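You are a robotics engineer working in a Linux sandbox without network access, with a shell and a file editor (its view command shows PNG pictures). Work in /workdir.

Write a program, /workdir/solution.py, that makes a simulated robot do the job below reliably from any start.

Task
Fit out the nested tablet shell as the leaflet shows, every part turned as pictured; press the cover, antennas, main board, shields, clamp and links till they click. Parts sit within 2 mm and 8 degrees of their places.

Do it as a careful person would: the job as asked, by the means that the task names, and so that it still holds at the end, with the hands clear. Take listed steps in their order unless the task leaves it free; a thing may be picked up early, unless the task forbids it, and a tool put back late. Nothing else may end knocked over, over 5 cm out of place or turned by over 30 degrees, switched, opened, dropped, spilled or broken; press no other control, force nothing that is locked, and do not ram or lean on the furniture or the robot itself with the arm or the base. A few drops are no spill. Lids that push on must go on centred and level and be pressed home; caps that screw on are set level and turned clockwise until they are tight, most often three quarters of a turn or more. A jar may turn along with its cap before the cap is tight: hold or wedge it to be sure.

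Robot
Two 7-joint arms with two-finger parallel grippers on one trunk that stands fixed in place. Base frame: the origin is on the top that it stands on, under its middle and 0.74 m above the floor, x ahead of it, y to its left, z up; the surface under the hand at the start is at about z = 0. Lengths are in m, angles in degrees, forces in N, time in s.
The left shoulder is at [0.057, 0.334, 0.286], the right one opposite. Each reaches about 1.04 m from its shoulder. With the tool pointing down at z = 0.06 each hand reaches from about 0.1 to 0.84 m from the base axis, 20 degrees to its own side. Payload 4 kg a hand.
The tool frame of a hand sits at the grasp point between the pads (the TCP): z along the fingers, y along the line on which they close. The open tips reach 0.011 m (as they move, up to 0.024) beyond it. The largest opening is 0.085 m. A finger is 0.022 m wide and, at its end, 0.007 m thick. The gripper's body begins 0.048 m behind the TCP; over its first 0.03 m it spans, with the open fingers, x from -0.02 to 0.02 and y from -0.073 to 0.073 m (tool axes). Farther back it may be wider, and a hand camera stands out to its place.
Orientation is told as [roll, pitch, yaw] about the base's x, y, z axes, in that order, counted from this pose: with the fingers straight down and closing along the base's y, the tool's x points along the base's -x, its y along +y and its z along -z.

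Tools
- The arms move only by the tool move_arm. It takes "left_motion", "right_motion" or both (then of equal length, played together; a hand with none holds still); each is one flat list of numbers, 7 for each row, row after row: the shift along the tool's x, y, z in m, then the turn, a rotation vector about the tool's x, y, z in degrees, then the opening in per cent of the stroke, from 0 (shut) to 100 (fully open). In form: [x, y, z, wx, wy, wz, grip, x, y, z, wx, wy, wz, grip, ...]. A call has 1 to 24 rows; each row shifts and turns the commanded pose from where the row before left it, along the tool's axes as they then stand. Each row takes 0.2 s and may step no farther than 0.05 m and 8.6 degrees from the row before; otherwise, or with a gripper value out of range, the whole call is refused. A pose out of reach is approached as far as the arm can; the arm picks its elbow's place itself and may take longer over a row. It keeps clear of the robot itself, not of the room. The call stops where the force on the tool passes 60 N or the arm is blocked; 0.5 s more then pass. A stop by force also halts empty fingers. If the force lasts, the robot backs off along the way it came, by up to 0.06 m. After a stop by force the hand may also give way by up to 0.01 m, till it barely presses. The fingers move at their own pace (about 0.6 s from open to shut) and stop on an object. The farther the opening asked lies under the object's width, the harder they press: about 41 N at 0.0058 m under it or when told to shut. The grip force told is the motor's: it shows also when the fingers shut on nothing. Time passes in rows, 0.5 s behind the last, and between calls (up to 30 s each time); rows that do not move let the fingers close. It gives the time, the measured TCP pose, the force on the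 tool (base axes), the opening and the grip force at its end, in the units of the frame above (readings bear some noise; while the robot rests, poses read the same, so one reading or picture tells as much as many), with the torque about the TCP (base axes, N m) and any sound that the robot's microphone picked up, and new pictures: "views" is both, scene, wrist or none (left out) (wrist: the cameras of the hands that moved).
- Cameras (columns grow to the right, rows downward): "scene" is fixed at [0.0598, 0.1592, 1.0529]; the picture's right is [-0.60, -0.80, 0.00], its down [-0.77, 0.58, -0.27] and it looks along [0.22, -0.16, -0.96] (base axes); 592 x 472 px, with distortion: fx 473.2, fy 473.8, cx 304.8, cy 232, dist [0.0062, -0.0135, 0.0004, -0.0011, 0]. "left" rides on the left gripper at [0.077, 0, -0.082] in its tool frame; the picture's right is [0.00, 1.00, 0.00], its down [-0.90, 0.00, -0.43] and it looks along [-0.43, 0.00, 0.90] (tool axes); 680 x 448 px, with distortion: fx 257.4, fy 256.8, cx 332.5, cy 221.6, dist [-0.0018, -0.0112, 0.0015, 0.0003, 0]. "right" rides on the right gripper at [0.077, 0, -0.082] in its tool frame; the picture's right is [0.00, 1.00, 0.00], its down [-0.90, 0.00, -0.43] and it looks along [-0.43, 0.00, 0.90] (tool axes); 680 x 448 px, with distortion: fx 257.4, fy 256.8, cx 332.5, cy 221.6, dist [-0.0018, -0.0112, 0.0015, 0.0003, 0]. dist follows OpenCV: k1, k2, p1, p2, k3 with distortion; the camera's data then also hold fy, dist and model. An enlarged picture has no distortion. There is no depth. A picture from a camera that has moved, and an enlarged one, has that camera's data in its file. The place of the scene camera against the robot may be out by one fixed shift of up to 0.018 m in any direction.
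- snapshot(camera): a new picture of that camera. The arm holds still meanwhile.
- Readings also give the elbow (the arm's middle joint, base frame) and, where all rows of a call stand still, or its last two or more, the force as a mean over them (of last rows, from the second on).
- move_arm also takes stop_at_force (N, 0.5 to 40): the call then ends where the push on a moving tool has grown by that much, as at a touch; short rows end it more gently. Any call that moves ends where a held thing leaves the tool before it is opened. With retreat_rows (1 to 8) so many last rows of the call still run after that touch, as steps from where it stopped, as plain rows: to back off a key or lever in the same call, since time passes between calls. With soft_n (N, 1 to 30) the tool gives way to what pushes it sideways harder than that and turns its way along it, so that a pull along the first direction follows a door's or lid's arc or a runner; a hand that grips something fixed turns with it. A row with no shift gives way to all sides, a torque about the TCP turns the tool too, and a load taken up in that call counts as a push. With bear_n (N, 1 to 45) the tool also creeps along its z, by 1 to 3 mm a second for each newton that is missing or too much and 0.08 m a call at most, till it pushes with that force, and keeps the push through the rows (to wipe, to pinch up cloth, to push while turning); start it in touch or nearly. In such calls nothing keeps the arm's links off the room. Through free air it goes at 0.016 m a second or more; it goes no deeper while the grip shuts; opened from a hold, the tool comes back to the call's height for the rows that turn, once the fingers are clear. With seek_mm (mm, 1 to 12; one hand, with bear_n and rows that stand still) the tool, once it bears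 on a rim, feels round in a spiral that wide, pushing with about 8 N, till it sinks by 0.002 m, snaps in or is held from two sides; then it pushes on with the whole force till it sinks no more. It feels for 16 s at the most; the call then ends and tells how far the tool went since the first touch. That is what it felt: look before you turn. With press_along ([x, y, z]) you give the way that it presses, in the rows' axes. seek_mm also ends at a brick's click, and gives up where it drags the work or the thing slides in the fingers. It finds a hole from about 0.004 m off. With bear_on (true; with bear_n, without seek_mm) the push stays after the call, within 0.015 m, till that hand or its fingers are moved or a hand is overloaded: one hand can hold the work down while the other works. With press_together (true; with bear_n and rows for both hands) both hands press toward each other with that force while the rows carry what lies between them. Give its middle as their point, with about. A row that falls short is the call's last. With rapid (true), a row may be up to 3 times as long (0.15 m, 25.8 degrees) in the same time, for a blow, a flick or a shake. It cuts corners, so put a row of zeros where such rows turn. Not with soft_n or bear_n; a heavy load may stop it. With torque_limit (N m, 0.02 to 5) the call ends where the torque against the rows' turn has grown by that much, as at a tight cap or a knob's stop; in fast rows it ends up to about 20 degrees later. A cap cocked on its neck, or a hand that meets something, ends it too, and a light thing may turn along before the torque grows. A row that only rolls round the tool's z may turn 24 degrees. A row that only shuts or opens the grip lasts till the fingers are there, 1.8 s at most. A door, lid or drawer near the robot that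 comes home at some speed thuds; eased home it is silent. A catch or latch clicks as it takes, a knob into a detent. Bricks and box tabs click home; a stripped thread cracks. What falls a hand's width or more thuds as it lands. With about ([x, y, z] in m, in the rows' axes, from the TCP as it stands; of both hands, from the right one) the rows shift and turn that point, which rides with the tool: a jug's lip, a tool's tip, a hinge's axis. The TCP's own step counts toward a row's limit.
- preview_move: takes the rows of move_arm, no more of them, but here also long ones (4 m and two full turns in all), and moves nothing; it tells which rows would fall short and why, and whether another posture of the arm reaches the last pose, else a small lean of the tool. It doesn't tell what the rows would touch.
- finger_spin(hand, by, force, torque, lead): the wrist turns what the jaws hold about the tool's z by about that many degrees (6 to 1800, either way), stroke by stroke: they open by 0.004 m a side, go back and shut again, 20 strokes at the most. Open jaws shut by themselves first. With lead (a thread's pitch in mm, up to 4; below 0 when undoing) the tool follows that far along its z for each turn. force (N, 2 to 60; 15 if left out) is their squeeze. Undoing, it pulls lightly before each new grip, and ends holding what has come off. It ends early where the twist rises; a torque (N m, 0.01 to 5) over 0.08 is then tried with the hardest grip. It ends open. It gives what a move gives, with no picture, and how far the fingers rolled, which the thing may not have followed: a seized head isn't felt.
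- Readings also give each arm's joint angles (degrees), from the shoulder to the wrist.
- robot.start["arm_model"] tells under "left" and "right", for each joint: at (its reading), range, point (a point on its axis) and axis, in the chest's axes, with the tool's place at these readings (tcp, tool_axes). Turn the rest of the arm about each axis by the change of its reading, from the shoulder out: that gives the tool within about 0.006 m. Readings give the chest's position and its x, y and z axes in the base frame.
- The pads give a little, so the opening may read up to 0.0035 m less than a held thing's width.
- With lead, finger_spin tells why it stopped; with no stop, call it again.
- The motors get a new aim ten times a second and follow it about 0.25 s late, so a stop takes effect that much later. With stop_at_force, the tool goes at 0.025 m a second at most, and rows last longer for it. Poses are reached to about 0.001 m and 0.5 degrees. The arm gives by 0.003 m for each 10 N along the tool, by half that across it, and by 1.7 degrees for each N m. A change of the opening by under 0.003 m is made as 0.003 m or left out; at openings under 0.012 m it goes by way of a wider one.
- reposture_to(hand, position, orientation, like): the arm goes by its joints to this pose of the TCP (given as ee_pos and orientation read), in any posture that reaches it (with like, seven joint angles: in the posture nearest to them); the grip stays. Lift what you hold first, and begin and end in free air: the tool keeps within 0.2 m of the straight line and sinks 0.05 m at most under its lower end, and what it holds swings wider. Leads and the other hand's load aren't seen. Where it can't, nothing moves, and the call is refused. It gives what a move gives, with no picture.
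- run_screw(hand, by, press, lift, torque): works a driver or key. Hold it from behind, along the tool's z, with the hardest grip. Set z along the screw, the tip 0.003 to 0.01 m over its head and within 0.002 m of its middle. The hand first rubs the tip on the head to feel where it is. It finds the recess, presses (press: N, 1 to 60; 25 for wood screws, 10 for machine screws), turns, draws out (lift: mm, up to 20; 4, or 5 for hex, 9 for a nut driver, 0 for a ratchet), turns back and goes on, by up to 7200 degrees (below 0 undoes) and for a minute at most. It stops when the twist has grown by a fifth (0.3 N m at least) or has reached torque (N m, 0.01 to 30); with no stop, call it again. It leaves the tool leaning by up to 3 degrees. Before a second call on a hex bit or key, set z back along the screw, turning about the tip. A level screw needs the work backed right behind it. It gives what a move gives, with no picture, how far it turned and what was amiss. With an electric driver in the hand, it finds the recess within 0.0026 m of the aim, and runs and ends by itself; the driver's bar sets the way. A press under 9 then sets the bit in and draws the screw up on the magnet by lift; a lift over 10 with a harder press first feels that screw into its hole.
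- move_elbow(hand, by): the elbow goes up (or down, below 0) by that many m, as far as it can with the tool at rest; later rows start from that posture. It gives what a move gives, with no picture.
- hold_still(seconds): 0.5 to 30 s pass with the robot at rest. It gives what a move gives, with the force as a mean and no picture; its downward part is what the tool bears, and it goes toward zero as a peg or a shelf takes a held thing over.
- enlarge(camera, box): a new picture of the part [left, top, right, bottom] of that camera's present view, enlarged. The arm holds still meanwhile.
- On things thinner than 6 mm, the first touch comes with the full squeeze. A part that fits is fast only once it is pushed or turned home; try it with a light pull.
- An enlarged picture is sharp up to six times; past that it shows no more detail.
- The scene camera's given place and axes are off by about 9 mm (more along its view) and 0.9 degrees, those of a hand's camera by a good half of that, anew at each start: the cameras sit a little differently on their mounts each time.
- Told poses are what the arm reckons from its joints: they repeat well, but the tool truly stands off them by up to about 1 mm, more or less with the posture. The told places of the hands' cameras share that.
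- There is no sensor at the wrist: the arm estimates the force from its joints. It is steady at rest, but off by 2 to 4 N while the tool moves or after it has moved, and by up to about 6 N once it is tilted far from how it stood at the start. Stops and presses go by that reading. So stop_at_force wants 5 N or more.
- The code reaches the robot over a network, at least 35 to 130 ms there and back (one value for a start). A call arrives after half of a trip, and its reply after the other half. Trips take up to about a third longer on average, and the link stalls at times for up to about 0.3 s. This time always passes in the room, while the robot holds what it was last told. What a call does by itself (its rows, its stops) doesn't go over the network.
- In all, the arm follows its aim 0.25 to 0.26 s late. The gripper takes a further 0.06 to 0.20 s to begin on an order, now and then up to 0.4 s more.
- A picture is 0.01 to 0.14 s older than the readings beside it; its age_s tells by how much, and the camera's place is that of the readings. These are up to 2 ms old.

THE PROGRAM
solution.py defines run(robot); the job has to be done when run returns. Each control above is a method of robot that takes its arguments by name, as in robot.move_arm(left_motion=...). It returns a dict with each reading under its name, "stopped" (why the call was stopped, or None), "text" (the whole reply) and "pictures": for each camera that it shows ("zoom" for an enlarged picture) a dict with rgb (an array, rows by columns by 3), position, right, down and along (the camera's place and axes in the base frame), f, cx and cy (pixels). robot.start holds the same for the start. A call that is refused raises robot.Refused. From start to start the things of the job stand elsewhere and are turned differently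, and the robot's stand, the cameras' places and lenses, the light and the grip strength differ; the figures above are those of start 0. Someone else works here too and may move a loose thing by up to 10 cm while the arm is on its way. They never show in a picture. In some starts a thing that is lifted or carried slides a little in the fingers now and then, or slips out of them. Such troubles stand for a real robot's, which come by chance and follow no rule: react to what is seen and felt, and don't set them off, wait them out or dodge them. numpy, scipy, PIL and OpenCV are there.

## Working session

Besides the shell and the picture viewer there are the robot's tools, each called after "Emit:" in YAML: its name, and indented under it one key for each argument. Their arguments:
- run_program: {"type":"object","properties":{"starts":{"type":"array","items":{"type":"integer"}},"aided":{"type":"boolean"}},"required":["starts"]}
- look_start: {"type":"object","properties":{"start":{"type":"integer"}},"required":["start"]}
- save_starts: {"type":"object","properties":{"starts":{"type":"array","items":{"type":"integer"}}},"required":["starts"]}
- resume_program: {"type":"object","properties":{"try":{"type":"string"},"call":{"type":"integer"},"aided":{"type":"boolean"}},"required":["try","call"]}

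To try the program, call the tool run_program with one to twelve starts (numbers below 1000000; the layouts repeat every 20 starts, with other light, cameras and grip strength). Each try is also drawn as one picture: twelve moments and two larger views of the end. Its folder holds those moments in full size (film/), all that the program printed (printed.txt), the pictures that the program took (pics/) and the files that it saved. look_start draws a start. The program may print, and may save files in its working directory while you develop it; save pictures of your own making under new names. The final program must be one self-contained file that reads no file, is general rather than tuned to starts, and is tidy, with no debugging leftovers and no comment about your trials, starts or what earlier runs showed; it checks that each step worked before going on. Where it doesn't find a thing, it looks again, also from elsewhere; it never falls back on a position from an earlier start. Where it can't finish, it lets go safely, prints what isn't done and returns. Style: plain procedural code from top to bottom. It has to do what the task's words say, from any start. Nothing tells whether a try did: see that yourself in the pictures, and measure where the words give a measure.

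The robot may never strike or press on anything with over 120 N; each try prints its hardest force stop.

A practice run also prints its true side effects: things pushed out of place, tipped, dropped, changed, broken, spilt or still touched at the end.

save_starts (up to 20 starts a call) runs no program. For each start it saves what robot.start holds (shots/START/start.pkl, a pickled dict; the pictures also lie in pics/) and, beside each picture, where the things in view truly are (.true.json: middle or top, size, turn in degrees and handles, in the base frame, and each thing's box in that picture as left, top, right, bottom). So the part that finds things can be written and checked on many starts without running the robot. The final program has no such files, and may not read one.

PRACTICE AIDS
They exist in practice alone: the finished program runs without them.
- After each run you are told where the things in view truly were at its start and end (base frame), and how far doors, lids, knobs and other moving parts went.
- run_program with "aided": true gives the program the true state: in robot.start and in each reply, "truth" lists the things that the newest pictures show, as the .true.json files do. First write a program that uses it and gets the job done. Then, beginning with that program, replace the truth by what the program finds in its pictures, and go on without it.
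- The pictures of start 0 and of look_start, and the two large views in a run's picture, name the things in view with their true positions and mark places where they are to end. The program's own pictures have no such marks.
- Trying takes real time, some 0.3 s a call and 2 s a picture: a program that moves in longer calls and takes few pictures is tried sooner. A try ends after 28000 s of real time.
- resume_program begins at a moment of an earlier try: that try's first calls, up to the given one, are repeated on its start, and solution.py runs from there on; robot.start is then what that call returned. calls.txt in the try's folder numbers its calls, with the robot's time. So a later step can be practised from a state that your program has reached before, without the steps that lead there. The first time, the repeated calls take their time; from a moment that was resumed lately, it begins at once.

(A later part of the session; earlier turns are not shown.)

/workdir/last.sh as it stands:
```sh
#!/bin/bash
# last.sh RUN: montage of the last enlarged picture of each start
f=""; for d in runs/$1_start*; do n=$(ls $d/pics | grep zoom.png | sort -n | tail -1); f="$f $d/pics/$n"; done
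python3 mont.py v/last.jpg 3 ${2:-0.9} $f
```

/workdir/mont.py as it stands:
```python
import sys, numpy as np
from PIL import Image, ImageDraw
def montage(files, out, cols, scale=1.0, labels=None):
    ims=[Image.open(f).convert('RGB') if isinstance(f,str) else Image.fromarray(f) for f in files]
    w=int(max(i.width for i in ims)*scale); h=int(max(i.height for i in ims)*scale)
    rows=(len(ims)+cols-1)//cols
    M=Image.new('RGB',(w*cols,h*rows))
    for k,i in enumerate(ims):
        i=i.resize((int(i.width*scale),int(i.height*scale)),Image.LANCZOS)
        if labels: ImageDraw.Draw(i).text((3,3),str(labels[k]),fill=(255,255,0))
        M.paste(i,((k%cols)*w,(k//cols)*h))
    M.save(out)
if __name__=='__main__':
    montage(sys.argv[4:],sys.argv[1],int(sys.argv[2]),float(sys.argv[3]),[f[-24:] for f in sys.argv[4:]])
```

```bash
cd /workdir && cat src/f_handle.py src/g_run.py
```

```text
# ---------------------------------------------------------------- taking, setting down and pressing

CARRY_LEVEL, RIBBON_CARRY_LEVEL = 34.0, 95.0
HARDEST_PRESS = 53.0


def holds(hand, grip):
    return hand.squeeze > 5 and grip.width - 3.6 < hand.gap < grip.width + 1.5


def carrying(hand, kind, frame, grip):
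    """The pose that holds a part over this frame, just high enough to clear everything on the bench."""
    level = RIBBON_CARRY_LEVEL if kind.ribbon else CARRY_LEVEL
    return gripping(hand, at_level(frame, level + frame.origin[2] - lowest_level(frame, kind.size)), grip)


def poised(hand, frame, grip, distance):
    return gripping(hand, nudged(frame, [0, 0, distance, 0, 0, 0]), grip)


def held_frame(hand, grip):
    return compose(hand.tool, relative(tool_frame(gripping(hand, ORIGIN, grip)), ORIGIN))


def take(hand, kind, frame, grip):
    """Grips a part and lifts it; gives the grip as it came out."""
    hand.opening = grip.width + PLAY
    travel(hand, poised(hand, frame, grip, 12))
    frame = confirm(hand, kind, frame)
    go(hand, poised(hand, frame, grip, 7), step=4, across=0.6, upward=0.8)
    move(hand, poised(hand, frame, grip, -0.2), step=2)
    miss = (hand.tool.origin - gripping(hand, frame, grip).position) @ frame.axes @ turn("z", grip.yaw)
    if miss[2] > 2.2:
        raise Trouble(f"the fingers do not get down beside the {kind.name}")
    grip = grip._replace(tips=grip.tips + turn("z", grip.yaw) @ (miss * [1, 0, 1]))
    set_opening(hand, grip.width - 5)
    if not holds(hand, grip):
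        raise Trouble(f"the fingers did not close on the {kind.name}")
    go(hand, carrying(hand, kind, frame, grip), step=6)
    return grip


def check_hold(hand, kind, grip):
    """The grip as the camera sees it. The fingers keep a part centred and square, but it may slide along them;
    one that seems to have come toward the camera may as well have sunk, which does no harm."""
    view = view_of(hand, kind, held_frame(hand, grip), 6)
    along = turn("z", grip.yaw)[:, 0]
    shifts = np.arange(-5, 5.1, 0.25)
    supports = [edge_support(view, kind, held_frame(hand, grip._replace(tips=grip.tips + along * shift))) for shift in shifts]
    best = np.argmax(supports - 0.1 * (np.abs(shifts) > 0.8))
    if not holds(hand, grip) or supports[best] < 0.25:
        raise Trouble(f"the {kind.name} has slipped in the fingers")
    return grip._replace(tips=grip.tips + along * (shifts[best] if shifts[best] < -1.6 else min(shifts[best] / 2, 0.5)))


def set_down(hand, kind, goal, grip):
    """Carries the held part to a frame of the shell, lowers it till it or the fingers touch, and lets go."""
    frame = compose(hand.shell, goal)
    go(hand, carrying(hand, kind, frame, grip), step=18)
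    go(hand, gripping(hand, at_level(frame, FLOOR + 12), grip), step=6)
    grip = check_hold(hand, kind, grip)
    frame = at_level(levelled(compose(sight_shell(hand), goal)), frame.origin[2] + grip.drop)
    pose = gripping(hand, frame, grip)
    for height in (3.5, 5.5, 5.5):
        go(hand, raised(pose, height), step=3, across=0.3, upward=0.8)
        move(hand, raised(pose, -1.5), step=1.2)
        miss = hand.tool.origin - pose.position
        if miss[2] < 0.7 or np.abs(miss[:2]).max() < 0.55:
            break
    move(hand, at_height(pose, hand.tool.origin[2]))
    set_opening(hand, grip.width + PLAY)
    go(hand, raised(pose, 22), step=6)


def let_go(hand):
    """Lowers whatever the fingers still hold onto what lies below, opens them and rises."""
    if hand.squeeze > 5 and hand.gap > 2:
        move(hand, at_height(hand.pose, tip_reach(hand, hand.gap)), step=3, stop_at_force=6)
        set_opening(hand, min(hand.gap + PLAY, STROKE))
    move(hand, at_height(hand.pose, max(hand.pose.position[2], CLEAR_HEIGHT)), step=8)


def bear_down(hand, touch, depths):
    """Pushes straight down, ever harder, till something clicks; gives how far over this pose the fingers stop."""
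    at_rest, slack = hand.force, np.zeros(3)
    for depth in depths:
        stopped = move(hand, touch._replace(position=touch.position - UP * depth + slack), step=1.5)
        if hand.clicked or stopped or np.linalg.norm(hand.force) > HARDEST_PRESS:
            break
        slack += (hand.force - at_rest) * [0.2, 0.2, 0]
    proud = hand.tool.origin[2] - touch.position[2]
    move(hand, raised(touch, 1), step=4)
    move(hand, raised(touch, 22), step=5)
    return proud


def touches(hands, point, yaw):
    """The hands and poses that put shut fingertips on a point of the shell's frame, along this yaw; easiest first.
    A leaning hand touches with the low edge of its tips, so it may as well stand crosswise."""
    options = []
    for hand, lean, turned in product(hands, (0, -12, -20, -28), (0, 90, 180, 270)):
        tip = [FINGER_WIDTH / 2 * -np.sign(lean), 0, tip_reach(hand, 0)]
        pose = Pose(outward(hand.shell, point), yaw_of(hand.shell) + yaw + turned, lean)
        pose = pose._replace(position=outward(tool_frame(pose), np.negative(tip)))
        if within_reach(hand, pose) and (turned % 180 == 0 or lean <= -20):
            swing = abs(unwound(hand, pose).yaw - hand.pose.yaw)
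            options.append((hand.parked - lean / 6 + across_body(hand, pose) / 10 + swing / 400, hand, pose))
    return [option[1:] for option in sorted(options, key=lambda option: option[0])]


def hover(hands, point, yaw):
    """Brings shut fingertips just over a point of the shell's frame; gives the hand and the pose at which they touch it."""
    for hand, touch in touches(hands, point, yaw):
        take_turn(hand, hands)
        if can_follow(hand, [touch]):
            hand.opening = 0.0
            travel(hand, raised(touch, 12))
            go(hand, raised(touch, 4), step=4, across=0.7, upward=0.5)
            return hand, touch
    raise Trouble("no hand gets there")


def press(hands, seat):
    """Presses on a part with shut fingers, till it clicks if it is to; tells whether it went home."""
    length, width, height = seat.kind.size
    spot = [seat.x + (seat.press or 0), np.clip(seat.y, -61, 61), seat.level + height]
    hand, touch = hover(hands, spot, 0 if length >= width else 90)
    if seat.press is None:
        return bear_down(hand, touch, [2.5]) < 1.0
    return bear_down(hand, touch, [4, 7, 10, 13, *range(16, 36, 2)]) < 0.4 or any(each.clicked for each in hands)


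def drag(hands, kind, frame, goal, relief):
    """Slides a part from one frame of the shell to another with the shut fingertips: under a light push on its top
    or, on the table, which holds it faster than they do, from behind."""
    behind = on_table(kind, frame) and spot_behind(kind, frame, goal, relief)
    spot = behind or spot_on_top(kind, frame, relief)
    hand, touch = hover(hands, spot.origin, yaw_of(spot))
    for depth in range(2, 10):
        move(hand, raised(touch, -depth), step=2)
        if hand.tool.origin[2] > hand.pose.position[2] + 1.4:
            break
    middle, angle = outward(hand.shell, frame.origin), turn_from(kind, frame, goal)
    shift = (outward(hand.shell, goal.origin) - middle) * [1, 1, 0]
    if behind:
        move(hand, at_height(hand.pose, hand.tool.origin[2] - 0.2))
        shift *= 1 + 3 / np.linalg.norm(shift)
    end = middle + turn("z", angle) @ (hand.pose.position - middle) + shift
    move(hand, hand.pose._replace(position=end, yaw=hand.pose.yaw + angle), step=2, stop_at_force=12)
    move(hand, raised(hand.pose, 24), step=5)


def stand_up(hands, shape, place):
    """Stands a part that lies upside down on its side; gives a level frame under it, with x the way its top faces."""
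    hand, start = turner(hands, shape, place)
    if not hand:
        raise Trouble(f"no hand can turn the {shape.name} over")
    grip = take(hand, shape, start, turning_grip(shape))
    goal = stood_up(shape, start, grip)
    pose = gripping(hand, goal, grip)
    go(hand, raised(pose, 20), step=6)
    move(hand, pose, step=2)
    set_opening(hand, grip.width + PLAY)
    go(hand, raised(pose, 25), step=6)
    middle = outward(goal, UP * shape.size[2] / 2)
    return relative(hand.shell, level_frame(*middle[:2], start.origin[2], yaw_of(start)))


def turn_over(hands, shape, place):
    """Stands a tumbled part on its side, unless it stands so, and tips it over with shut fingertips that rise as they push."""
    if shape.size[0] > shape.size[2]:
        place = stand_up(hands, shape, place)
    thickness, height = sorted(shape.size[::2])
    hand, touch = hover(hands, outward(place, [thickness / 2 + 5 + FINGER_WIDTH / 2, 0, height - 6.7]), yaw_of(place))
    move(hand, touch, step=2)
    move(hand, touch._replace(position=touch.position + compose(hand.shell, place).axes @ [-22, 0, 9.6]), step=2)
    move(hand, raised(hand.pose, 24), step=5)
    return place

# ---------------------------------------------------------------- the job

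TRIES = 30


def misplacement(kind, frame, goal):
    """How far the worst corner of a part lies from where it belongs, seen from above."""
    error = level_frame(*inward(goal, frame.origin)[:2], 0, turn_from(kind, goal, frame))
    outline = corners(kind.size[0] / 2, kind.size[1] / 2)
    return np.abs(outward(error, outline) - outline).max()


def choose_carry(job, seat, place):
    """The cheapest carry that an arm can follow, if any; its hand has the bench to itself afterwards."""
    for carry in plan(job, seat, place)[:12]:
        hand = carry.hand
        take_turn(hand, job.hands)
        start, goal = (gripping(hand, compose(hand.shell, end), carry.grip) for end in (carry.start, carry.goal))
        if can_follow(hand, [start, raised(start, 20), raised(goal, 20), goal]):
            return carry
    return None


def look_at(job, seat, place):
    """Examines a part, if it can with the hand that will take it; gives that hand, its posture and its frame in the shell."""
    kind = seat.kind
    lookers = [(hand, hand.pose.yaw) for hand in sorted(job.hands, key=lambda hand: hand.parked)]
    carry = misplacement(kind, place, frame_of(seat)) > 4 and choose_carry(job, seat, place)
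    if carry:
        lookers.insert(0, (carry.hand, yaw_of(compose(carry.hand.shell, carry.start)) + carry.grip.yaw))
    for hand, yaw in lookers:
        try:
            take_turn(hand, job.hands)
            shape, frame = examine(hand, kind, compose(hand.shell, place), yaw, job.relief)
        except OutOfSight:
            continue
        place = relative(hand.shell, frame)
        if any(twin.kind is kind and misplacement(kind, place, frame_of(twin)) < 2.5 and place.origin[2] < twin.level + 2.5
               for twin in job.fitted):
            raise Missing(f"that {kind.name} is the one that is fitted already")
        if on_stand(shape, place):
            note_stand(job, seat, place)
        return hand, *(side_up(job, shape, place) if kind is KEYS else (shape, place))
    raise Missing(f"no camera gets over the {kind.name}")


def side_up(job, shape, place):
    """The posture and frame of the keys, which look alike from above and below. They tumble about their long side,
    so they are upside down if they point the other way than they should after all the turns that the hands gave them."""
    along = yaw_of(place) + 90 * (shape is not KEYS)
    swing = 0 if job.heading is None else wrap(along - job.heading)
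    if shape is KEYS and abs(swing) < 110:
        job.heading = along
        return shape, place
    job.heading = along + 180 * (abs(swing) > 90)
    return (postures(KEYS)[1], nudged(place, [0, 0, 0, 0, 0, 90])) if shape is KEYS else (shape, place)


def note_stand(job, seat, place):
    """Notes the stand that a part lies on; whatever else was taken to lie there lies elsewhere."""
    former = job.stands.pop(seat, None)
    for other, stand in list(job.stands.items()):
        if other not in job.fitted and overlap(seat.kind, place, other.kind, stand):
            del job.stands[other]
            if other.kind is seat.kind and former:
                job.stands[other] = former
    job.stands[seat] = place
    job.relief = bench_relief(job, seat)


def carry_on(job, seat, looker, carry):
    """Carries a part that has just been examined; gives the frame at which it was let go."""
    hand, start = carry.hand, compose(carry.hand.shell, carry.start)
    job.failed.append(carry)
    if hand is not looker:
        guess = nudged(start, carry.kind.slant)
        shape, seen = examine(hand, seat.kind, guess, yaw_of(start) + carry.grip.yaw, job.relief)
        if shape.size != seat.kind.size or misplacement(shape, seen, guess) > 12:
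            raise Trouble(f"the two cameras disagree on the {shape.name}")
        start = compose(aligned(shape, seen, guess), relative(guess, start))
    grip = take(hand, carry.kind, start, carry.grip)
    job.failed.clear()
    try:
        set_down(hand, carry.kind, carry.goal, grip)
    finally:
        if job.heading is not None:
            job.heading += hand.pose.yaw - yaw_of(start) - grip.yaw
    return carry.goal


def in_seat(hand, seat, place):
    """Whether a part that the hand has just looked at lies in its seat."""
    if misplacement(seat.kind, place, frame_of(seat)) > 4:
        return False
    return misplacement(seat.kind, relative(sight_shell(hand), compose(hand.shell, place)), frame_of(seat)) < 1.6


def bring_nearer(job, seat, hand, place):
    """Slides a part into a seat that is close by, or carries it, or else makes room for the fingers; gives its new frame."""
    kind, goal = seat.kind, frame_of(seat)
    if misplacement(kind, place, goal) < 9 and job.attempts["slide"] < 2:
        job.attempts["slide"] += 1
    elif carry := len(job.failed) < 3 and choose_carry(job, seat, place):
        goal = carry_on(job, seat, hand, carry)
        job.attempts.clear()
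        return goal
    else:
        goal = roomier_place(job, seat, place)
        job.slides.append(goal)
        job.failed.clear()
    drag(job.hands, kind, place, goal, job.relief)
    return goal


def advance(job, seat, hand, shape, place):
    """Takes the next step with a part that the hand has just examined; gives where it lies then, or None once it is home."""
    if shape is not seat.kind:
        shape = shape._replace(period=min(shape.period, 180))
        bay = turning_seat(job, shape)
        if misplacement(shape, place, frame_of(bay)) > 4:
            place = bring_nearer(job, bay, hand, place)
        if misplacement(shape, place, frame_of(bay)) > 4:
            return place
        return turn_over(job.hands, shape, aligned(shape, levelled(place), frame_of(bay)))
    if in_seat(hand, seat, place) and job.attempts["press"] <= job.attempts["slide"]:
        job.attempts["press"] += 1
        return None if press(job.hands, seat) else frame_of(seat)
    return bring_nearer(job, seat, hand, place)


def fit_one(job, seat, place):
    """Finds a part, from this place on, brings it into its seat and presses it home, trying anew after each mishap.
    Tells whether all went smoothly."""
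    places = search(job, seat, place and place.origin)
    job.relief, job.failed, job.slides, job.attempts, job.heading = bench_relief(job, seat), [], [], Counter(), None
    for hand in job.hands:
        hand.clicked = False
    smooth = True
    for _ in range(TRIES):
        try:
            place = place or next(places, None)
            if place is None:
                break
            place = advance(job, seat, *look_at(job, seat, place))
            if place is None:
                job.fitted.append(seat)
                return smooth
            places = search(job, seat, place.origin)
        except Missing as trouble:
            print(f"{trouble}; looking elsewhere")
            place, smooth, job.heading = None, False, None if smooth else job.heading
        except Trouble as trouble:
            print(f"{trouble}; trying again")
            hand = min(job.hands, key=lambda each: each.parked)
            place, places, smooth = None, search(job, seat, inward(hand.shell, hand.tool.origin)), False
            let_go(hand)
    raise Trouble(f"the {seat.kind.name} could not be fitted")


def lies_on(upper, lower):
    apart = np.abs([upper.x - lower.x, upper.y - lower.y])
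    return upper.level > lower.level and np.all(2 * apart < np.add(upper.kind.size, lower.kind.size)[:2])


def recheck(job):
    """Makes sure that the earlier parts which merely lie in their brackets, with nothing on them, are still there."""
    for seat in job.fitted[:-1]:
        if seat.press is None and not any(lies_on(other, seat) for other in job.fitted):
            job.fitted.remove(seat)
            fit_one(job, seat, frame_of(seat))


def run(robot):
    hands = [make_hand(robot, name) for name in ("left", "right")]
    job = SimpleNamespace(hands=hands, mats=[], stands={}, fitted=[],
                          relief=None, failed=[], slides=[], attempts=Counter(), heading=None)
    try:
        find_shell(hands)
        find_stands(job)
        for seat in SEATS:
            if not fit_one(job, seat, job.stands.get(seat)) or seat is SEATS[-1]:
                recheck(job)
        print("All parts are fitted.")
    except (Trouble, robot.Refused) as trouble:
        print(f"Stopped: {trouble}. Not done:", ", ".join(seat.kind.name for seat in SEATS if seat not in job.fitted))
    for hand in sorted(hands, key=lambda each: each.parked):
        try:
            let_go(hand)
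            park(hand)
        except (Trouble, robot.Refused) as trouble:
            print(f"The {hand.name} hand stays where it is: {trouble}")
```

```bash
cd /workdir && cat devlib.py; cat mk.sh; cat exp/rim.py; ls exp; cat last.sh; du -sh runs/* | sort -h | tail -20; ls runs/063_start265 | head -80
```

```text
import pickle,time,os,traceback,builtins
cv2.setNumThreads(1)
LOG=open('log.txt','w',buffering=1); JL=open('joints.txt','w',buffering=1)
def print(*a): builtins.print(*a,file=LOG)
np.set_printoptions(precision=2,suppress=True,linewidth=200)
KN={'kitted charging board':CHARGING_BOARD,'vibration motor':MOTOR,'headphone jack':JACK,'volume key block':KEYS,'rear camera':REAR_CAMERA,'front camera':FRONT_CAMERA,'battery cell':CELL,'speaker box':SPEAKER,'port cover':COVER,'ribbon clamp':CLAMP,'main board':MAIN_BOARD,'large shield':LARGE_SHIELD,'small shield':SMALL_SHIELD,'antenna':ANTENNA,'battery link':LINK}
def plain(o):
    if isinstance(o,Frame): return ('#F',tuple(o))
    if isinstance(o,Pose): return ('#P',tuple(o))
    if isinstance(o,SimpleNamespace): return ('#N',{k:plain(v) for k,v in vars(o).items() if k!='robot'})
    return o
def unplain(o):
    if isinstance(o,tuple) and len(o)==2 and isinstance(o[0],str) and o[0][0]=='#':
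        return Frame(*o[1]) if o[0]=='#F' else Pose(*o[1]) if o[0]=='#P' else SimpleNamespace(**{k:unplain(v) for k,v in o[1].items()})
    return o
CALLS=[0]; ROBOT=[None]; T0=time.time()
def save_job(job,name):
    pickle.dump(dict(calls=CALLS[0],hands=[plain(h) for h in job.hands],fitted=[SEATS.index(s) for s in job.fitted],
        mats=[tuple(m) for m in job.mats],stands={SEATS.index(s):tuple(f) for s,f in job.stands.items()}),open(name,'wb')); print('STATE',name,'after call',CALLS[0],'real %.0fs cpu %.0fs'%(time.time()-T0,time.process_time()))
def load_job(robot,name):
    d=pickle.load(open(name,'rb')); hands=[unplain(h) for h in d['hands']]; CALLS[0]=d['calls']
    for h in hands: h.robot=robot
    return SimpleNamespace(hands=hands,fitted=[SEATS[n] for n in d['fitted']],failed=[],mats=[Frame(*m) for m in d.get('mats',[])],stands={SEATS[n]:Frame(*f) for n,f in d.get('stands',{}).items()})
class Spy:
    def __init__(s,robot): s.r=robot; s.start=robot.start; s.Refused=robot.Refused; s.last=None; s.truth=None; ROBOT[0]=s; s.joints={}
    def __getattr__(s,n):
        f=getattr(s.r,n)
        def g(**k):
            CALLS[0]+=1
            try: r=f(**k)
            except s.Refused as e: print('   ## REFUSED',CALLS[0],n,e); raise
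            if n in('reposture_to','move_elbow'): print('   elbow',n,k['hand'],s.joints.get(k['hand']),'->',r[k['hand']+'_joint angles'],'t=%.0f'%r['time'],r['stopped'] or '')
            s.last=r
            s.joints.update({h:r[h+'_joint angles'] for h in ('left','right') if h+'_joint angles' in r})
            for h in ('left','right'):
                if n=='move_arm' and h+'_motion' in k: builtins.print(CALLS[0],h,*r[h+'_ee_pos'],*r[h+'_orientation'],*r[h+'_joint angles'],*r[h+'_elbow'],file=JL)
            if r.get('truth'): s.truth=r['truth']
            extra=[l for l in r['text'].split('\n') if ('out of reach' in l or not l.startswith(('left','right','time','chest','stops so far'))) and l.strip()] if n in('move_arm','hold_still') else []
            if n=='preview_move' and 'fall short' in r['text']: extra=[r['text'][r['text'].find('(row'):][:70]]
            if extra or r.get('stopped'): print('   ##',CALLS[0],n,'t=%.0f'%r.get('time',0),extra)
            return r
        return g
def overlay(v,kind,F,col=(255,0,255)):
    im=v.image.copy()
    p,n,d=edges_of(kind); eye=inward(F,v.camera.origin)
    p=p-np.outer(d*(np.sum((eye-p)*n,-1)>0),UP)
    for q in project(v,outward(F,p)): cv2.circle(im,(int(round(q[0]*8)),int(round(q[1]*8))),8,col,-1,cv2.LINE_AA,3)
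    return im
NF=[0]; KEEP=[]
def record(tag,kind,views,F,**more):
    n=NF[0]; NF[0]+=1
    truth=[t for t in ROBOT[0].truth or [] if t['name'] in KN and KN[t['name']].name==kind.name]
    pickle.dump(dict(tag=tag,kind=kind.name,views=[plain(v) for v in views],F=tuple(F),truth=truth,**more),open('rec%03d.pkl'%n,'wb'))
    ims=[overlay(v,kind,F) for v in views]; ims=[cv2.resize(i,(i.shape[1]*400//i.shape[0],400)) for i in ims]
    cv2.imwrite('rec%03d.jpg'%n,np.hstack(ims)[...,::-1])
    return n,truth
_cv=close_view
def close_view(hand,points):
    KEEP.append(_cv(hand,points)); del KEEP[:-2]; return KEEP[-1]
_fib=fit_in_both; TRIED=[]
def fit_in_both(*a,**k):
    r=_fib(*a,**k)
    if not k: TRIED.append(r)
    return r
_rg=recognise
def recognise(views,kind,guess,shell,relief):
    del TRIED[:]; r=None
    try: r=_rg(views,kind,guess,shell,relief); return r
    finally:
        shape,F=r or (kind,max(TRIED,key=lambda t:t[0])[1]); s=max(TRIED,key=lambda t:t[0]-0.2*np.linalg.norm(t[1].origin-F.origin))[0]
        n,truth=record('exam',shape,views,F,guess=tuple(guess),shell=tuple(shell)); P=relative(shell,F)
        mid=outward(F,UP*shape.size[2]/2); t=min(truth,key=lambda t:np.linalg.norm(np.array(t['centre'])*1000-mid),default=None)
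        print('   exam#%d %s sup %.2f/%d'%(n,min(JOB[0].hands,key=lambda h:h.parked).name[0],s,len(TRIED)),'NONE' if not r else '' if shape is kind else 'DOWN' if shape.size[0]>shape.size[2] else 'SIDE',P.origin[:2].round(1),'z %.1f yaw %.0f tilt %.1f'%(F.origin[2],yaw_of(P),tilt_of(F)),'moved %.1f'%np.linalg.norm((F.origin-guess.origin)[:2]),
              *(['| true',(np.array(t['centre'])*1000-mid).round(1),'tilt',t['tilt'],'yaw',t['yaw']] if t else []))
_to=turn_over
def turn_over(hands,shape,place):
    print('  TURN'); r=_to(hands,shape,place); return r
_su=stand_up
def stand_up(hands,shape,place):
    r=_su(hands,shape,place); h=min(hands,key=lambda h:h.parked); v=view_of(h,shape,compose(h.shell,r),14)
    n,truth=record('stood',shape,[v],compose(h.shell,r)); print('   stood#%d'%n,[(inward(compose(h.shell,r),np.array(t['centre'])*1000).round(1),t['tilt']) for t in truth]); return r
_co=confirm
def confirm(hand,kind,frame):
    try: r=_co(hand,kind,frame); return r
    finally:
        F,s=fit_part(KEEP[-1],kind,frame,2.5,2.0); n,_=record('conf',kind,KEEP[-1:],F); print('   conf#%d sup %.2f'%(n,s),relative(frame,F).origin[:2])
_go=go
def go(hand,goal,step=35.0,**k):
    c=CALLS[0]; _go(hand,goal,step,**k)
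    if k: print('   nudged %d'%(CALLS[0]-c),hand.tool.origin-goal.position,'F',hand.force)
_mv=move
def move(hand,goal,step=35.0,**o):
    r=_mv(hand,goal,step,**o)
    if step<=2: print('   push',hand.tool.origin-goal.position,'F',hand.force)
    return r
_so=set_opening
def set_opening(hand,o):
    _so(hand,o); print('   open %.1f gap %.1f sq %.1f'%(o,hand.gap,hand.squeeze),'F',hand.force,'t=%.1f'%ROBOT[0].last['time'])
_fb=find_bosses
def find_bosses(view,shell,search):
    r=_fb(view,shell,search)
    if search<10: BOS[:]=list(r[0])
    return r
BOS=[]
_ss=sight_shell
def sight_shell(hand):
    S=_ss(hand); here=inward(hand.shell,hand.tool.origin)*[1,1,0]
    print('   shell',len(BOS),inward(hand.shell,outward(S,here))-here,'%.2f'%yaw_of(relative(hand.shell,S))); LASTSHELL[:]=[S]; return S
LASTSHELL=[]
_take=take
def take(hand,kind,frame,g):
    print('  carry',hand.name,'grip',g.yaw,g.lean,g.tips,'drop %.1f'%g.drop,*(['SLANT %.0f'%np.linalg.norm(kind.slant[3:])] if any(kind.slant) else []),'d %.0f'%np.linalg.norm(wrist_from_shoulder(hand,gripping(hand,frame,g))))
    return _take(hand,kind,frame,g)
DROPS={}; STEP=[0]
_sd=set_down
def set_down(hand,kind,goal,grip):
    if not any(np.allclose(goal.origin,frame_of(s).origin) and s.kind.name==kind.name for s in SEATS): print('  REST',goal.origin,'%.0f'%yaw_of(goal))
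    if DROPS.get(STEP[0]):
        yaw0=hand.pose.yaw; share=DROPS[STEP[0]].pop(0); end=unwound(hand,carrying(hand,kind,compose(hand.shell,goal),grip))
        frames=path(hand,hand.pose,end,18,7.5); k=int(share*len(frames)); tail=frames[max(k-8,0):k+3]
        if k>8: send(hand,frames[:k-8])
        rows=rows_along(hand.aim,tail,hand.opening); hand.opening=grip.width+3
        for n in range(min(k,8),len(tail)): rows[7*n+6]=100*hand.opening/STROKE
        take_reading(hand,hand.robot.move_arm(**{hand.name+'_motion':rows},views='none'))
        hand.aim,hand.pose=hand.tool,unwound(hand,pose_of(hand.tool)); hand.squeeze=0
        print('   turned by %.0f'%(hand.pose.yaw-yaw0)); raise Trouble('DEV DROP at %.2f'%share)
    return _sd(hand,kind,goal,grip)
_ch=check_hold
def check_hold(hand,kind,grip):
    F=held_frame(hand,grip)
    try: r=_ch(hand,kind,grip)
    finally: n,_=record('hold',kind,KEEP[-1:],held_frame(hand,grip),grip=tuple(grip))
    v=KEEP[-1]; al=turn('z',grip.yaw)[:,0]; s,d=max((edge_support(v,kind,held_frame(hand,grip._replace(tips=grip.tips+al*x))),x) for x in np.arange(-5,5.1,0.25))
    print('  SLID' if abs(d)>1.3 or s<0.45 else '   hold',n,d,'sup0 %.2f sup %.2f'%(edge_support(v,kind,held_frame(hand,grip)),s),'gap %.1f'%hand.gap); return r
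_is=in_seat
def in_seat(hand,seat,place):
    del LASTSHELL[:]; r=_is(hand,seat,place); frame=compose(hand.shell,place)
    if LASTSHELL: e=relative(frame_of(seat),relative(LASTSHELL[0],frame)); print('  INSEAT' if r else '  OFFSEAT',e.origin,'%.1f'%yaw_of(e),'tilt %.1f'%tilt_of(e))
    return r
_pr=press
def press(hands,seat):
    r=_pr(hands,seat); print('  HOME' if r else '  NOT HOME'); return r
def show_truth(robot,kind,shell):
    for t in robot.truth or []:
        if KN.get(t['name']) is kind: print('   TRUTH',t['name'],inward(shell,np.array(t['centre'])*1000)[:2],t['yaw'],'tilt',t['tilt'],t['foot_top_z'])
_fo=fit_one; UPTO=[19]
ONLY=set(); FLIP=set(); RE=[False]; NORE=[False]
def fit_one(job,seat,place):
    n=SEATS.index(seat); JOB[:]=[job]
    if RE[0]: print('  RECHECK',n)
    else:
        save_job(job,'j%02d.pkl'%n); STEP[0]=n
        if n>=UPTO[0]: raise Trouble('dev stop')
        if ONLY and n not in ONLY: return True
        print('=====',n,seat.kind.name)
    try:
        if n in FLIP and not RE[0]:
            job.relief,job.failed,job.slides,job.attempts,job.heading=bench_relief(job,seat),[],[],Counter(),None
            hand,_,place=look_at(job,seat,place); shape=postures(seat.kind)[1]; ts=turning_seat(job,shape)
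            held=DROPS.pop(n,None); shape=shape._replace(period=min(shape.period,180))
            if seat.kind.size[0]!=shape.size[0]: place=nudged(place,[0,0,0,0,0,90])
            carry=choose_carry(job,ts,place); carry=carry._replace(start=carry.start)
            start=compose(carry.hand.shell,carry.start); set_down(carry.hand,shape,carry.goal,take(carry.hand,shape,start,carry.grip))
            place=turn_over(job.hands,shape,carry.goal); print('  PREFLIPPED')
        return _fo(job,seat,place) or NORE[0]
    except Trouble as e:
        if not GO_ON: raise
        print('  GAVE UP',e); job.fitted.append(seat); return True
    finally: show_truth(ROBOT[0],seat.kind,job.hands[0].shell)
_re=recheck
def recheck(job):
    RE[0]=True
    try: _re(job)
    finally: RE[0]=False
_dr=drag
def drag(hands,kind,frame,goal,relief):
    print('  DRAG',(goal.origin-frame.origin)[:2].round(0),'%.0f'%wrap(yaw_of(goal)-yaw_of(frame),kind.period or 1)); _dr(hands,kind,frame,goal,relief)
_ho=hover
def hover(hands,point,yaw):
    h,t=_ho(hands,point,yaw); print('   hover',h.name,'lean',t.lean); return h,t
_sup=side_up
def side_up(job,shape,place):
    h=job.heading; r=_sup(job,shape,place)
    if h is not None and (shape is not KEYS or abs(wrap(yaw_of(place)-h))>10): print('  KEYS expect %.0f see %.0f'%(wrap(h),yaw_of(place)),'FLIPPED' if r[0] is not shape else '')
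    return r
JOB=[]; GO_ON=False
_run=run
def dev_run(robot,state=None,upto=19,drop=0.0,tries=8,go_on=False,skip=(),norecheck=False,flip=(),lost=None,often=(),only=(),twice=()):
    global TRIES,GO_ON
    robot=Spy(robot); UPTO[0]=upto; TRIES=tries; GO_ON=go_on; NORE[0]=norecheck; FLIP.update(flip); ONLY.update(only)
    rng=np.random.default_rng(int(abs(sum(robot.start['left_ee_pos']))*1e4)+upto)
    for n in range(19):
        if rng.random()<(0.9 if n in often else drop) and n not in skip: DROPS[n]=list(rng.uniform(0.05,0.98,1+twice.count(n))**1.3)
    try:
        if state:
            job=load_job(robot,'/workdir/runs/'+state)
            if not job.stands: find_stands(job)
            if lost:
                for h in job.hands:
                    take_reading(h,robot.start); h.aim=h.tool; h.pose=unwound(h,pose_of(h.tool)); h.parked=h.tool.origin[2]>440
                let_go(min(job.hands,key=lambda h:h.parked)); fit_one(job,SEATS[len(job.fitted)],level_frame(*lost))
            for seat in SEATS[len(job.fitted):]:
                try:
                    if not fit_one(job,seat,job.stands.get(seat)) or seat is SEATS[-1]: recheck(job)
                except Trouble as e: print('Stopped',e); break
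        else: _run(robot)
        if JOB and len(JOB[0].fitted)==19:
            for h,v,_,_ in overlook(JOB[0].hands,0,0,125,0)[:1]: cv2.imwrite('end.jpg',close_view(h,outward(h.shell,corners(125,80))).image[...,::-1])
        print('END real %.0fs'%(time.time()-T0))
    except Exception: print('CRASH',traceback.format_exc())
_ov=overlook; NO=[0]
def overlook(hands,x,y,half,yaw):
    r=_ov(hands,x,y,half,yaw)
    if r:
        pickle.dump(dict(pics=[(plain(h),plain(v),m,hf) for h,v,m,hf in r],truth=ROBOT[0].truth,step=STEP[0]),open('over%02d.pkl'%NO[0],'wb'))
        print('   over#%d'%NO[0],r[0][0].name,'at %.0f %.0f'%(x,y),'z %.0f'%r[0][0].pose.position[2]); NO[0]+=1
    return r
_ac=adjust_camera
def adjust_camera(hand,sightings):
    m=_ac(hand,sightings); print('   calib',hand.name,len(sightings),len(sightings[-1][1]),'yaw %.0f z %.0f miss %.3f'%(hand.pose.yaw,hand.pose.position[2],m),hand.shell.origin[:2],'%.2f'%yaw_of(hand.shell)); return m
_cf=can_follow
def can_follow(hand,poses):
    r=_cf(hand,poses)
    if not r and all(within_reach(hand,p) for p in poses):
        f=lambda p:'(%s yaw %.0f lean %.0f d %.0f az %.0f)'%(p.position.round(),unwound(hand,p).yaw,p.lean,np.linalg.norm(wrist_from_shoulder(hand,p)),bearing(hand,p))
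        print('   CANNOT',hand.name,'J',ROBOT[0].joints.get(hand.name),'->',f(poses[0]),'..',f(poses[-1]))
    return r
#!/bin/bash
# mk.sh "python args for dev_run"
cat src/*.py devlib.py > solution.py
printf '\ndef run(robot):\n    dev_run(robot,%s)\n' "$1" >> solution.py
python3 -c "import ast;ast.parse(open('solution.py').read())"
def run(robot):
    robot=Spy(robot); hands=[make_hand(robot,n) for n in('left','right')]
    job=SimpleNamespace(hands=hands,mats=[],stands={},fitted=[],relief=None,failed=[],slides=[],attempts=Counter(),heading=None); JOB[:]=[job]
    find_shell(hands); find_stands(job)
    global TRIES,GO_ON
    TRIES=14; GO_ON=True; rng=np.random.default_rng(int(abs(sum(robot.start['left_ee_pos']))*1e4)+1)
    DROPS[0]=list(rng.uniform(0.02,0.98,2)**1.2)
    try: fit_one(job,SEATS[0],job.stands.get(SEATS[0]))
    except Exception: print(traceback.format_exc())
    seat=SEATS[4]; job.relief=bench_relief(job,seat); STEP[0]=4; save_job(job,'j04.pkl')
    rng=np.random.default_rng(int(abs(sum(robot.start['left_ee_pos']))*1e4))
    hand,_,place=look_at(job,seat,job.stands[seat]); down,rim=postures(MOTOR)[1:]
    ts=turning_seat(job,down); carry=choose_carry(job,ts,place)
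    set_down(carry.hand,down,carry.goal,take(carry.hand,down,compose(carry.hand.shell,carry.start),carry.grip))
    place=stand_up(hands,down,carry.goal); stand=job.stands[seat]
    def truly(place):
        h=min(hands,key=lambda h:h.parked); t=[t for t in robot.truth if 'motor' in t['name']]
        if not t: return place
        if abs(t[0]['tilt']-90)>8: raise Trouble('not on rim')
        return level_frame(*inward(h.shell,np.array(t[0]['centre'])*1000)[:2],place.origin[2],yaw_of(place))
    try: place=truly(place)
    except Trouble as e: print(e); return
    global confirm,check_hold
    confirm=lambda h,k,f:f; check_hold=lambda h,k,g:g
    for n in range(4):
      try:
        for _ in range(200):
            p=stand.origin+(np.array([48,-62,0])-stand.origin)*rng.uniform(-0.1,1.1)**1+[*rng.normal(0,25,2),0]
            goal=level_frame(*p[:2],0,rng.uniform(0,180)); g=depths_under(rim,goal,job.relief); g2=depth_in_ground(job.relief,goal,plan_grid(12,12,1.0))
            if np.ptp(g)>0.2 or n<2 and abs(g.max()-MAT_LEVEL)>0.1: continue
            ts=Seat(rim,*p[:2],g.max(),0,90,yaw=yaw_of(goal))
            carry=next((c for c in carries(hands,rim,place,frame_of(ts),[90],job.relief) if c.cost<6),None)
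            if not carry: continue
            take_turn(carry.hand,hands); h=carry.hand
            if can_follow(h,[gripping(h,compose(h.shell,e),carry.grip) for e in (carry.start,carry.goal)]): break
        set_down(h,rim,carry.goal,take(h,rim,compose(h.shell,carry.start),carry.grip)); place=carry.goal
        print('===== PLACE',n,place.origin,yaw_of(place)); o0=NO[0]
        last=place.origin+[*rng.normal(0,20,2),0]
        survey(hands,[last[:2]],60,0); survey(hands,last[:2]+corners(70,70)[:,:2],70,90)
        take_turn(h,hands); guess=compose(h.shell,nudged(place,[*rng.normal(0,2,2),0,0,0,0]))
        views=look_twice(h,MOTOR,guess,h.pose.yaw)
        pickle.dump(dict(views=[plain(v) for v in views],guess=tuple(guess),shell=tuple(h.shell),place=tuple(place),overs=(o0,NO[0]),truth=robot.truth),open('rim%d.pkl'%n,'wb'))
        try:
            shape,F=recognise(views,MOTOR,guess,h.shell,job.relief)
            if shape is rim and np.linalg.norm(relative(h.shell,F).origin-place.origin)<8: place=relative(h.shell,F)
        except Missing as e: print(e)
        place=truly(carry.goal)
      except Exception: print(traceback.format_exc()); break
bite.py
close.py
dragtab.py
flat.py
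flips.py
port.py
rim.py
short.py
turnreach.py
47M	runs/006_start0
52M	runs/024_start2
56M	runs/063_start268
59M	runs/020_start15
67M	runs/063_start264
88M	runs/063_start265
92M	runs/063_start270
97M	runs/063_start263
99M	runs/063_start266
106M	runs/063_start271
111M	runs/063_start261
161M	runs/048_start152
186M	runs/048_start150
224M	runs/048_start146
280M	runs/048_start155
328M	runs/048_start141
347M	runs/048_start157
433M	runs/048_start140
879M	runs/048_start143
891M	runs/048_start148
calls.txt
film
film.png
j00.pkl
j04.pkl
joints.txt
log.txt
over00.pkl
over01.pkl
over02.pkl
over03.pkl
over04.pkl
over05.pkl
over06.pkl
over07.pkl
over08.pkl
over09.pkl
over10.pkl
over11.pkl
over12.pkl
over13.pkl
over14.pkl
pics
printed.txt
rec000.jpg
rec000.pkl
rec001.jpg
rec001.pkl
rec002.jpg
rec002.pkl
rec003.jpg
rec003.pkl
rec004.jpg
rec004.pkl
rec005.jpg
rec005.pkl
rec006.jpg
rec006.pkl
rec007.jpg
rec007.pkl
rec008.jpg
rec008.pkl
rec009.jpg
rec009.pkl
rec010.jpg
rec010.pkl
rec011.jpg
rec011.pkl
rec012.jpg
rec012.pkl
rec013.jpg
rec013.pkl
rec014.jpg
rec014.pkl
rec015.jpg
rec015.pkl
rec016.jpg
rec016.pkl
rec017.jpg
rec017.pkl
rim0.pkl
solution.pycat: last.sh: No such file or directory
```

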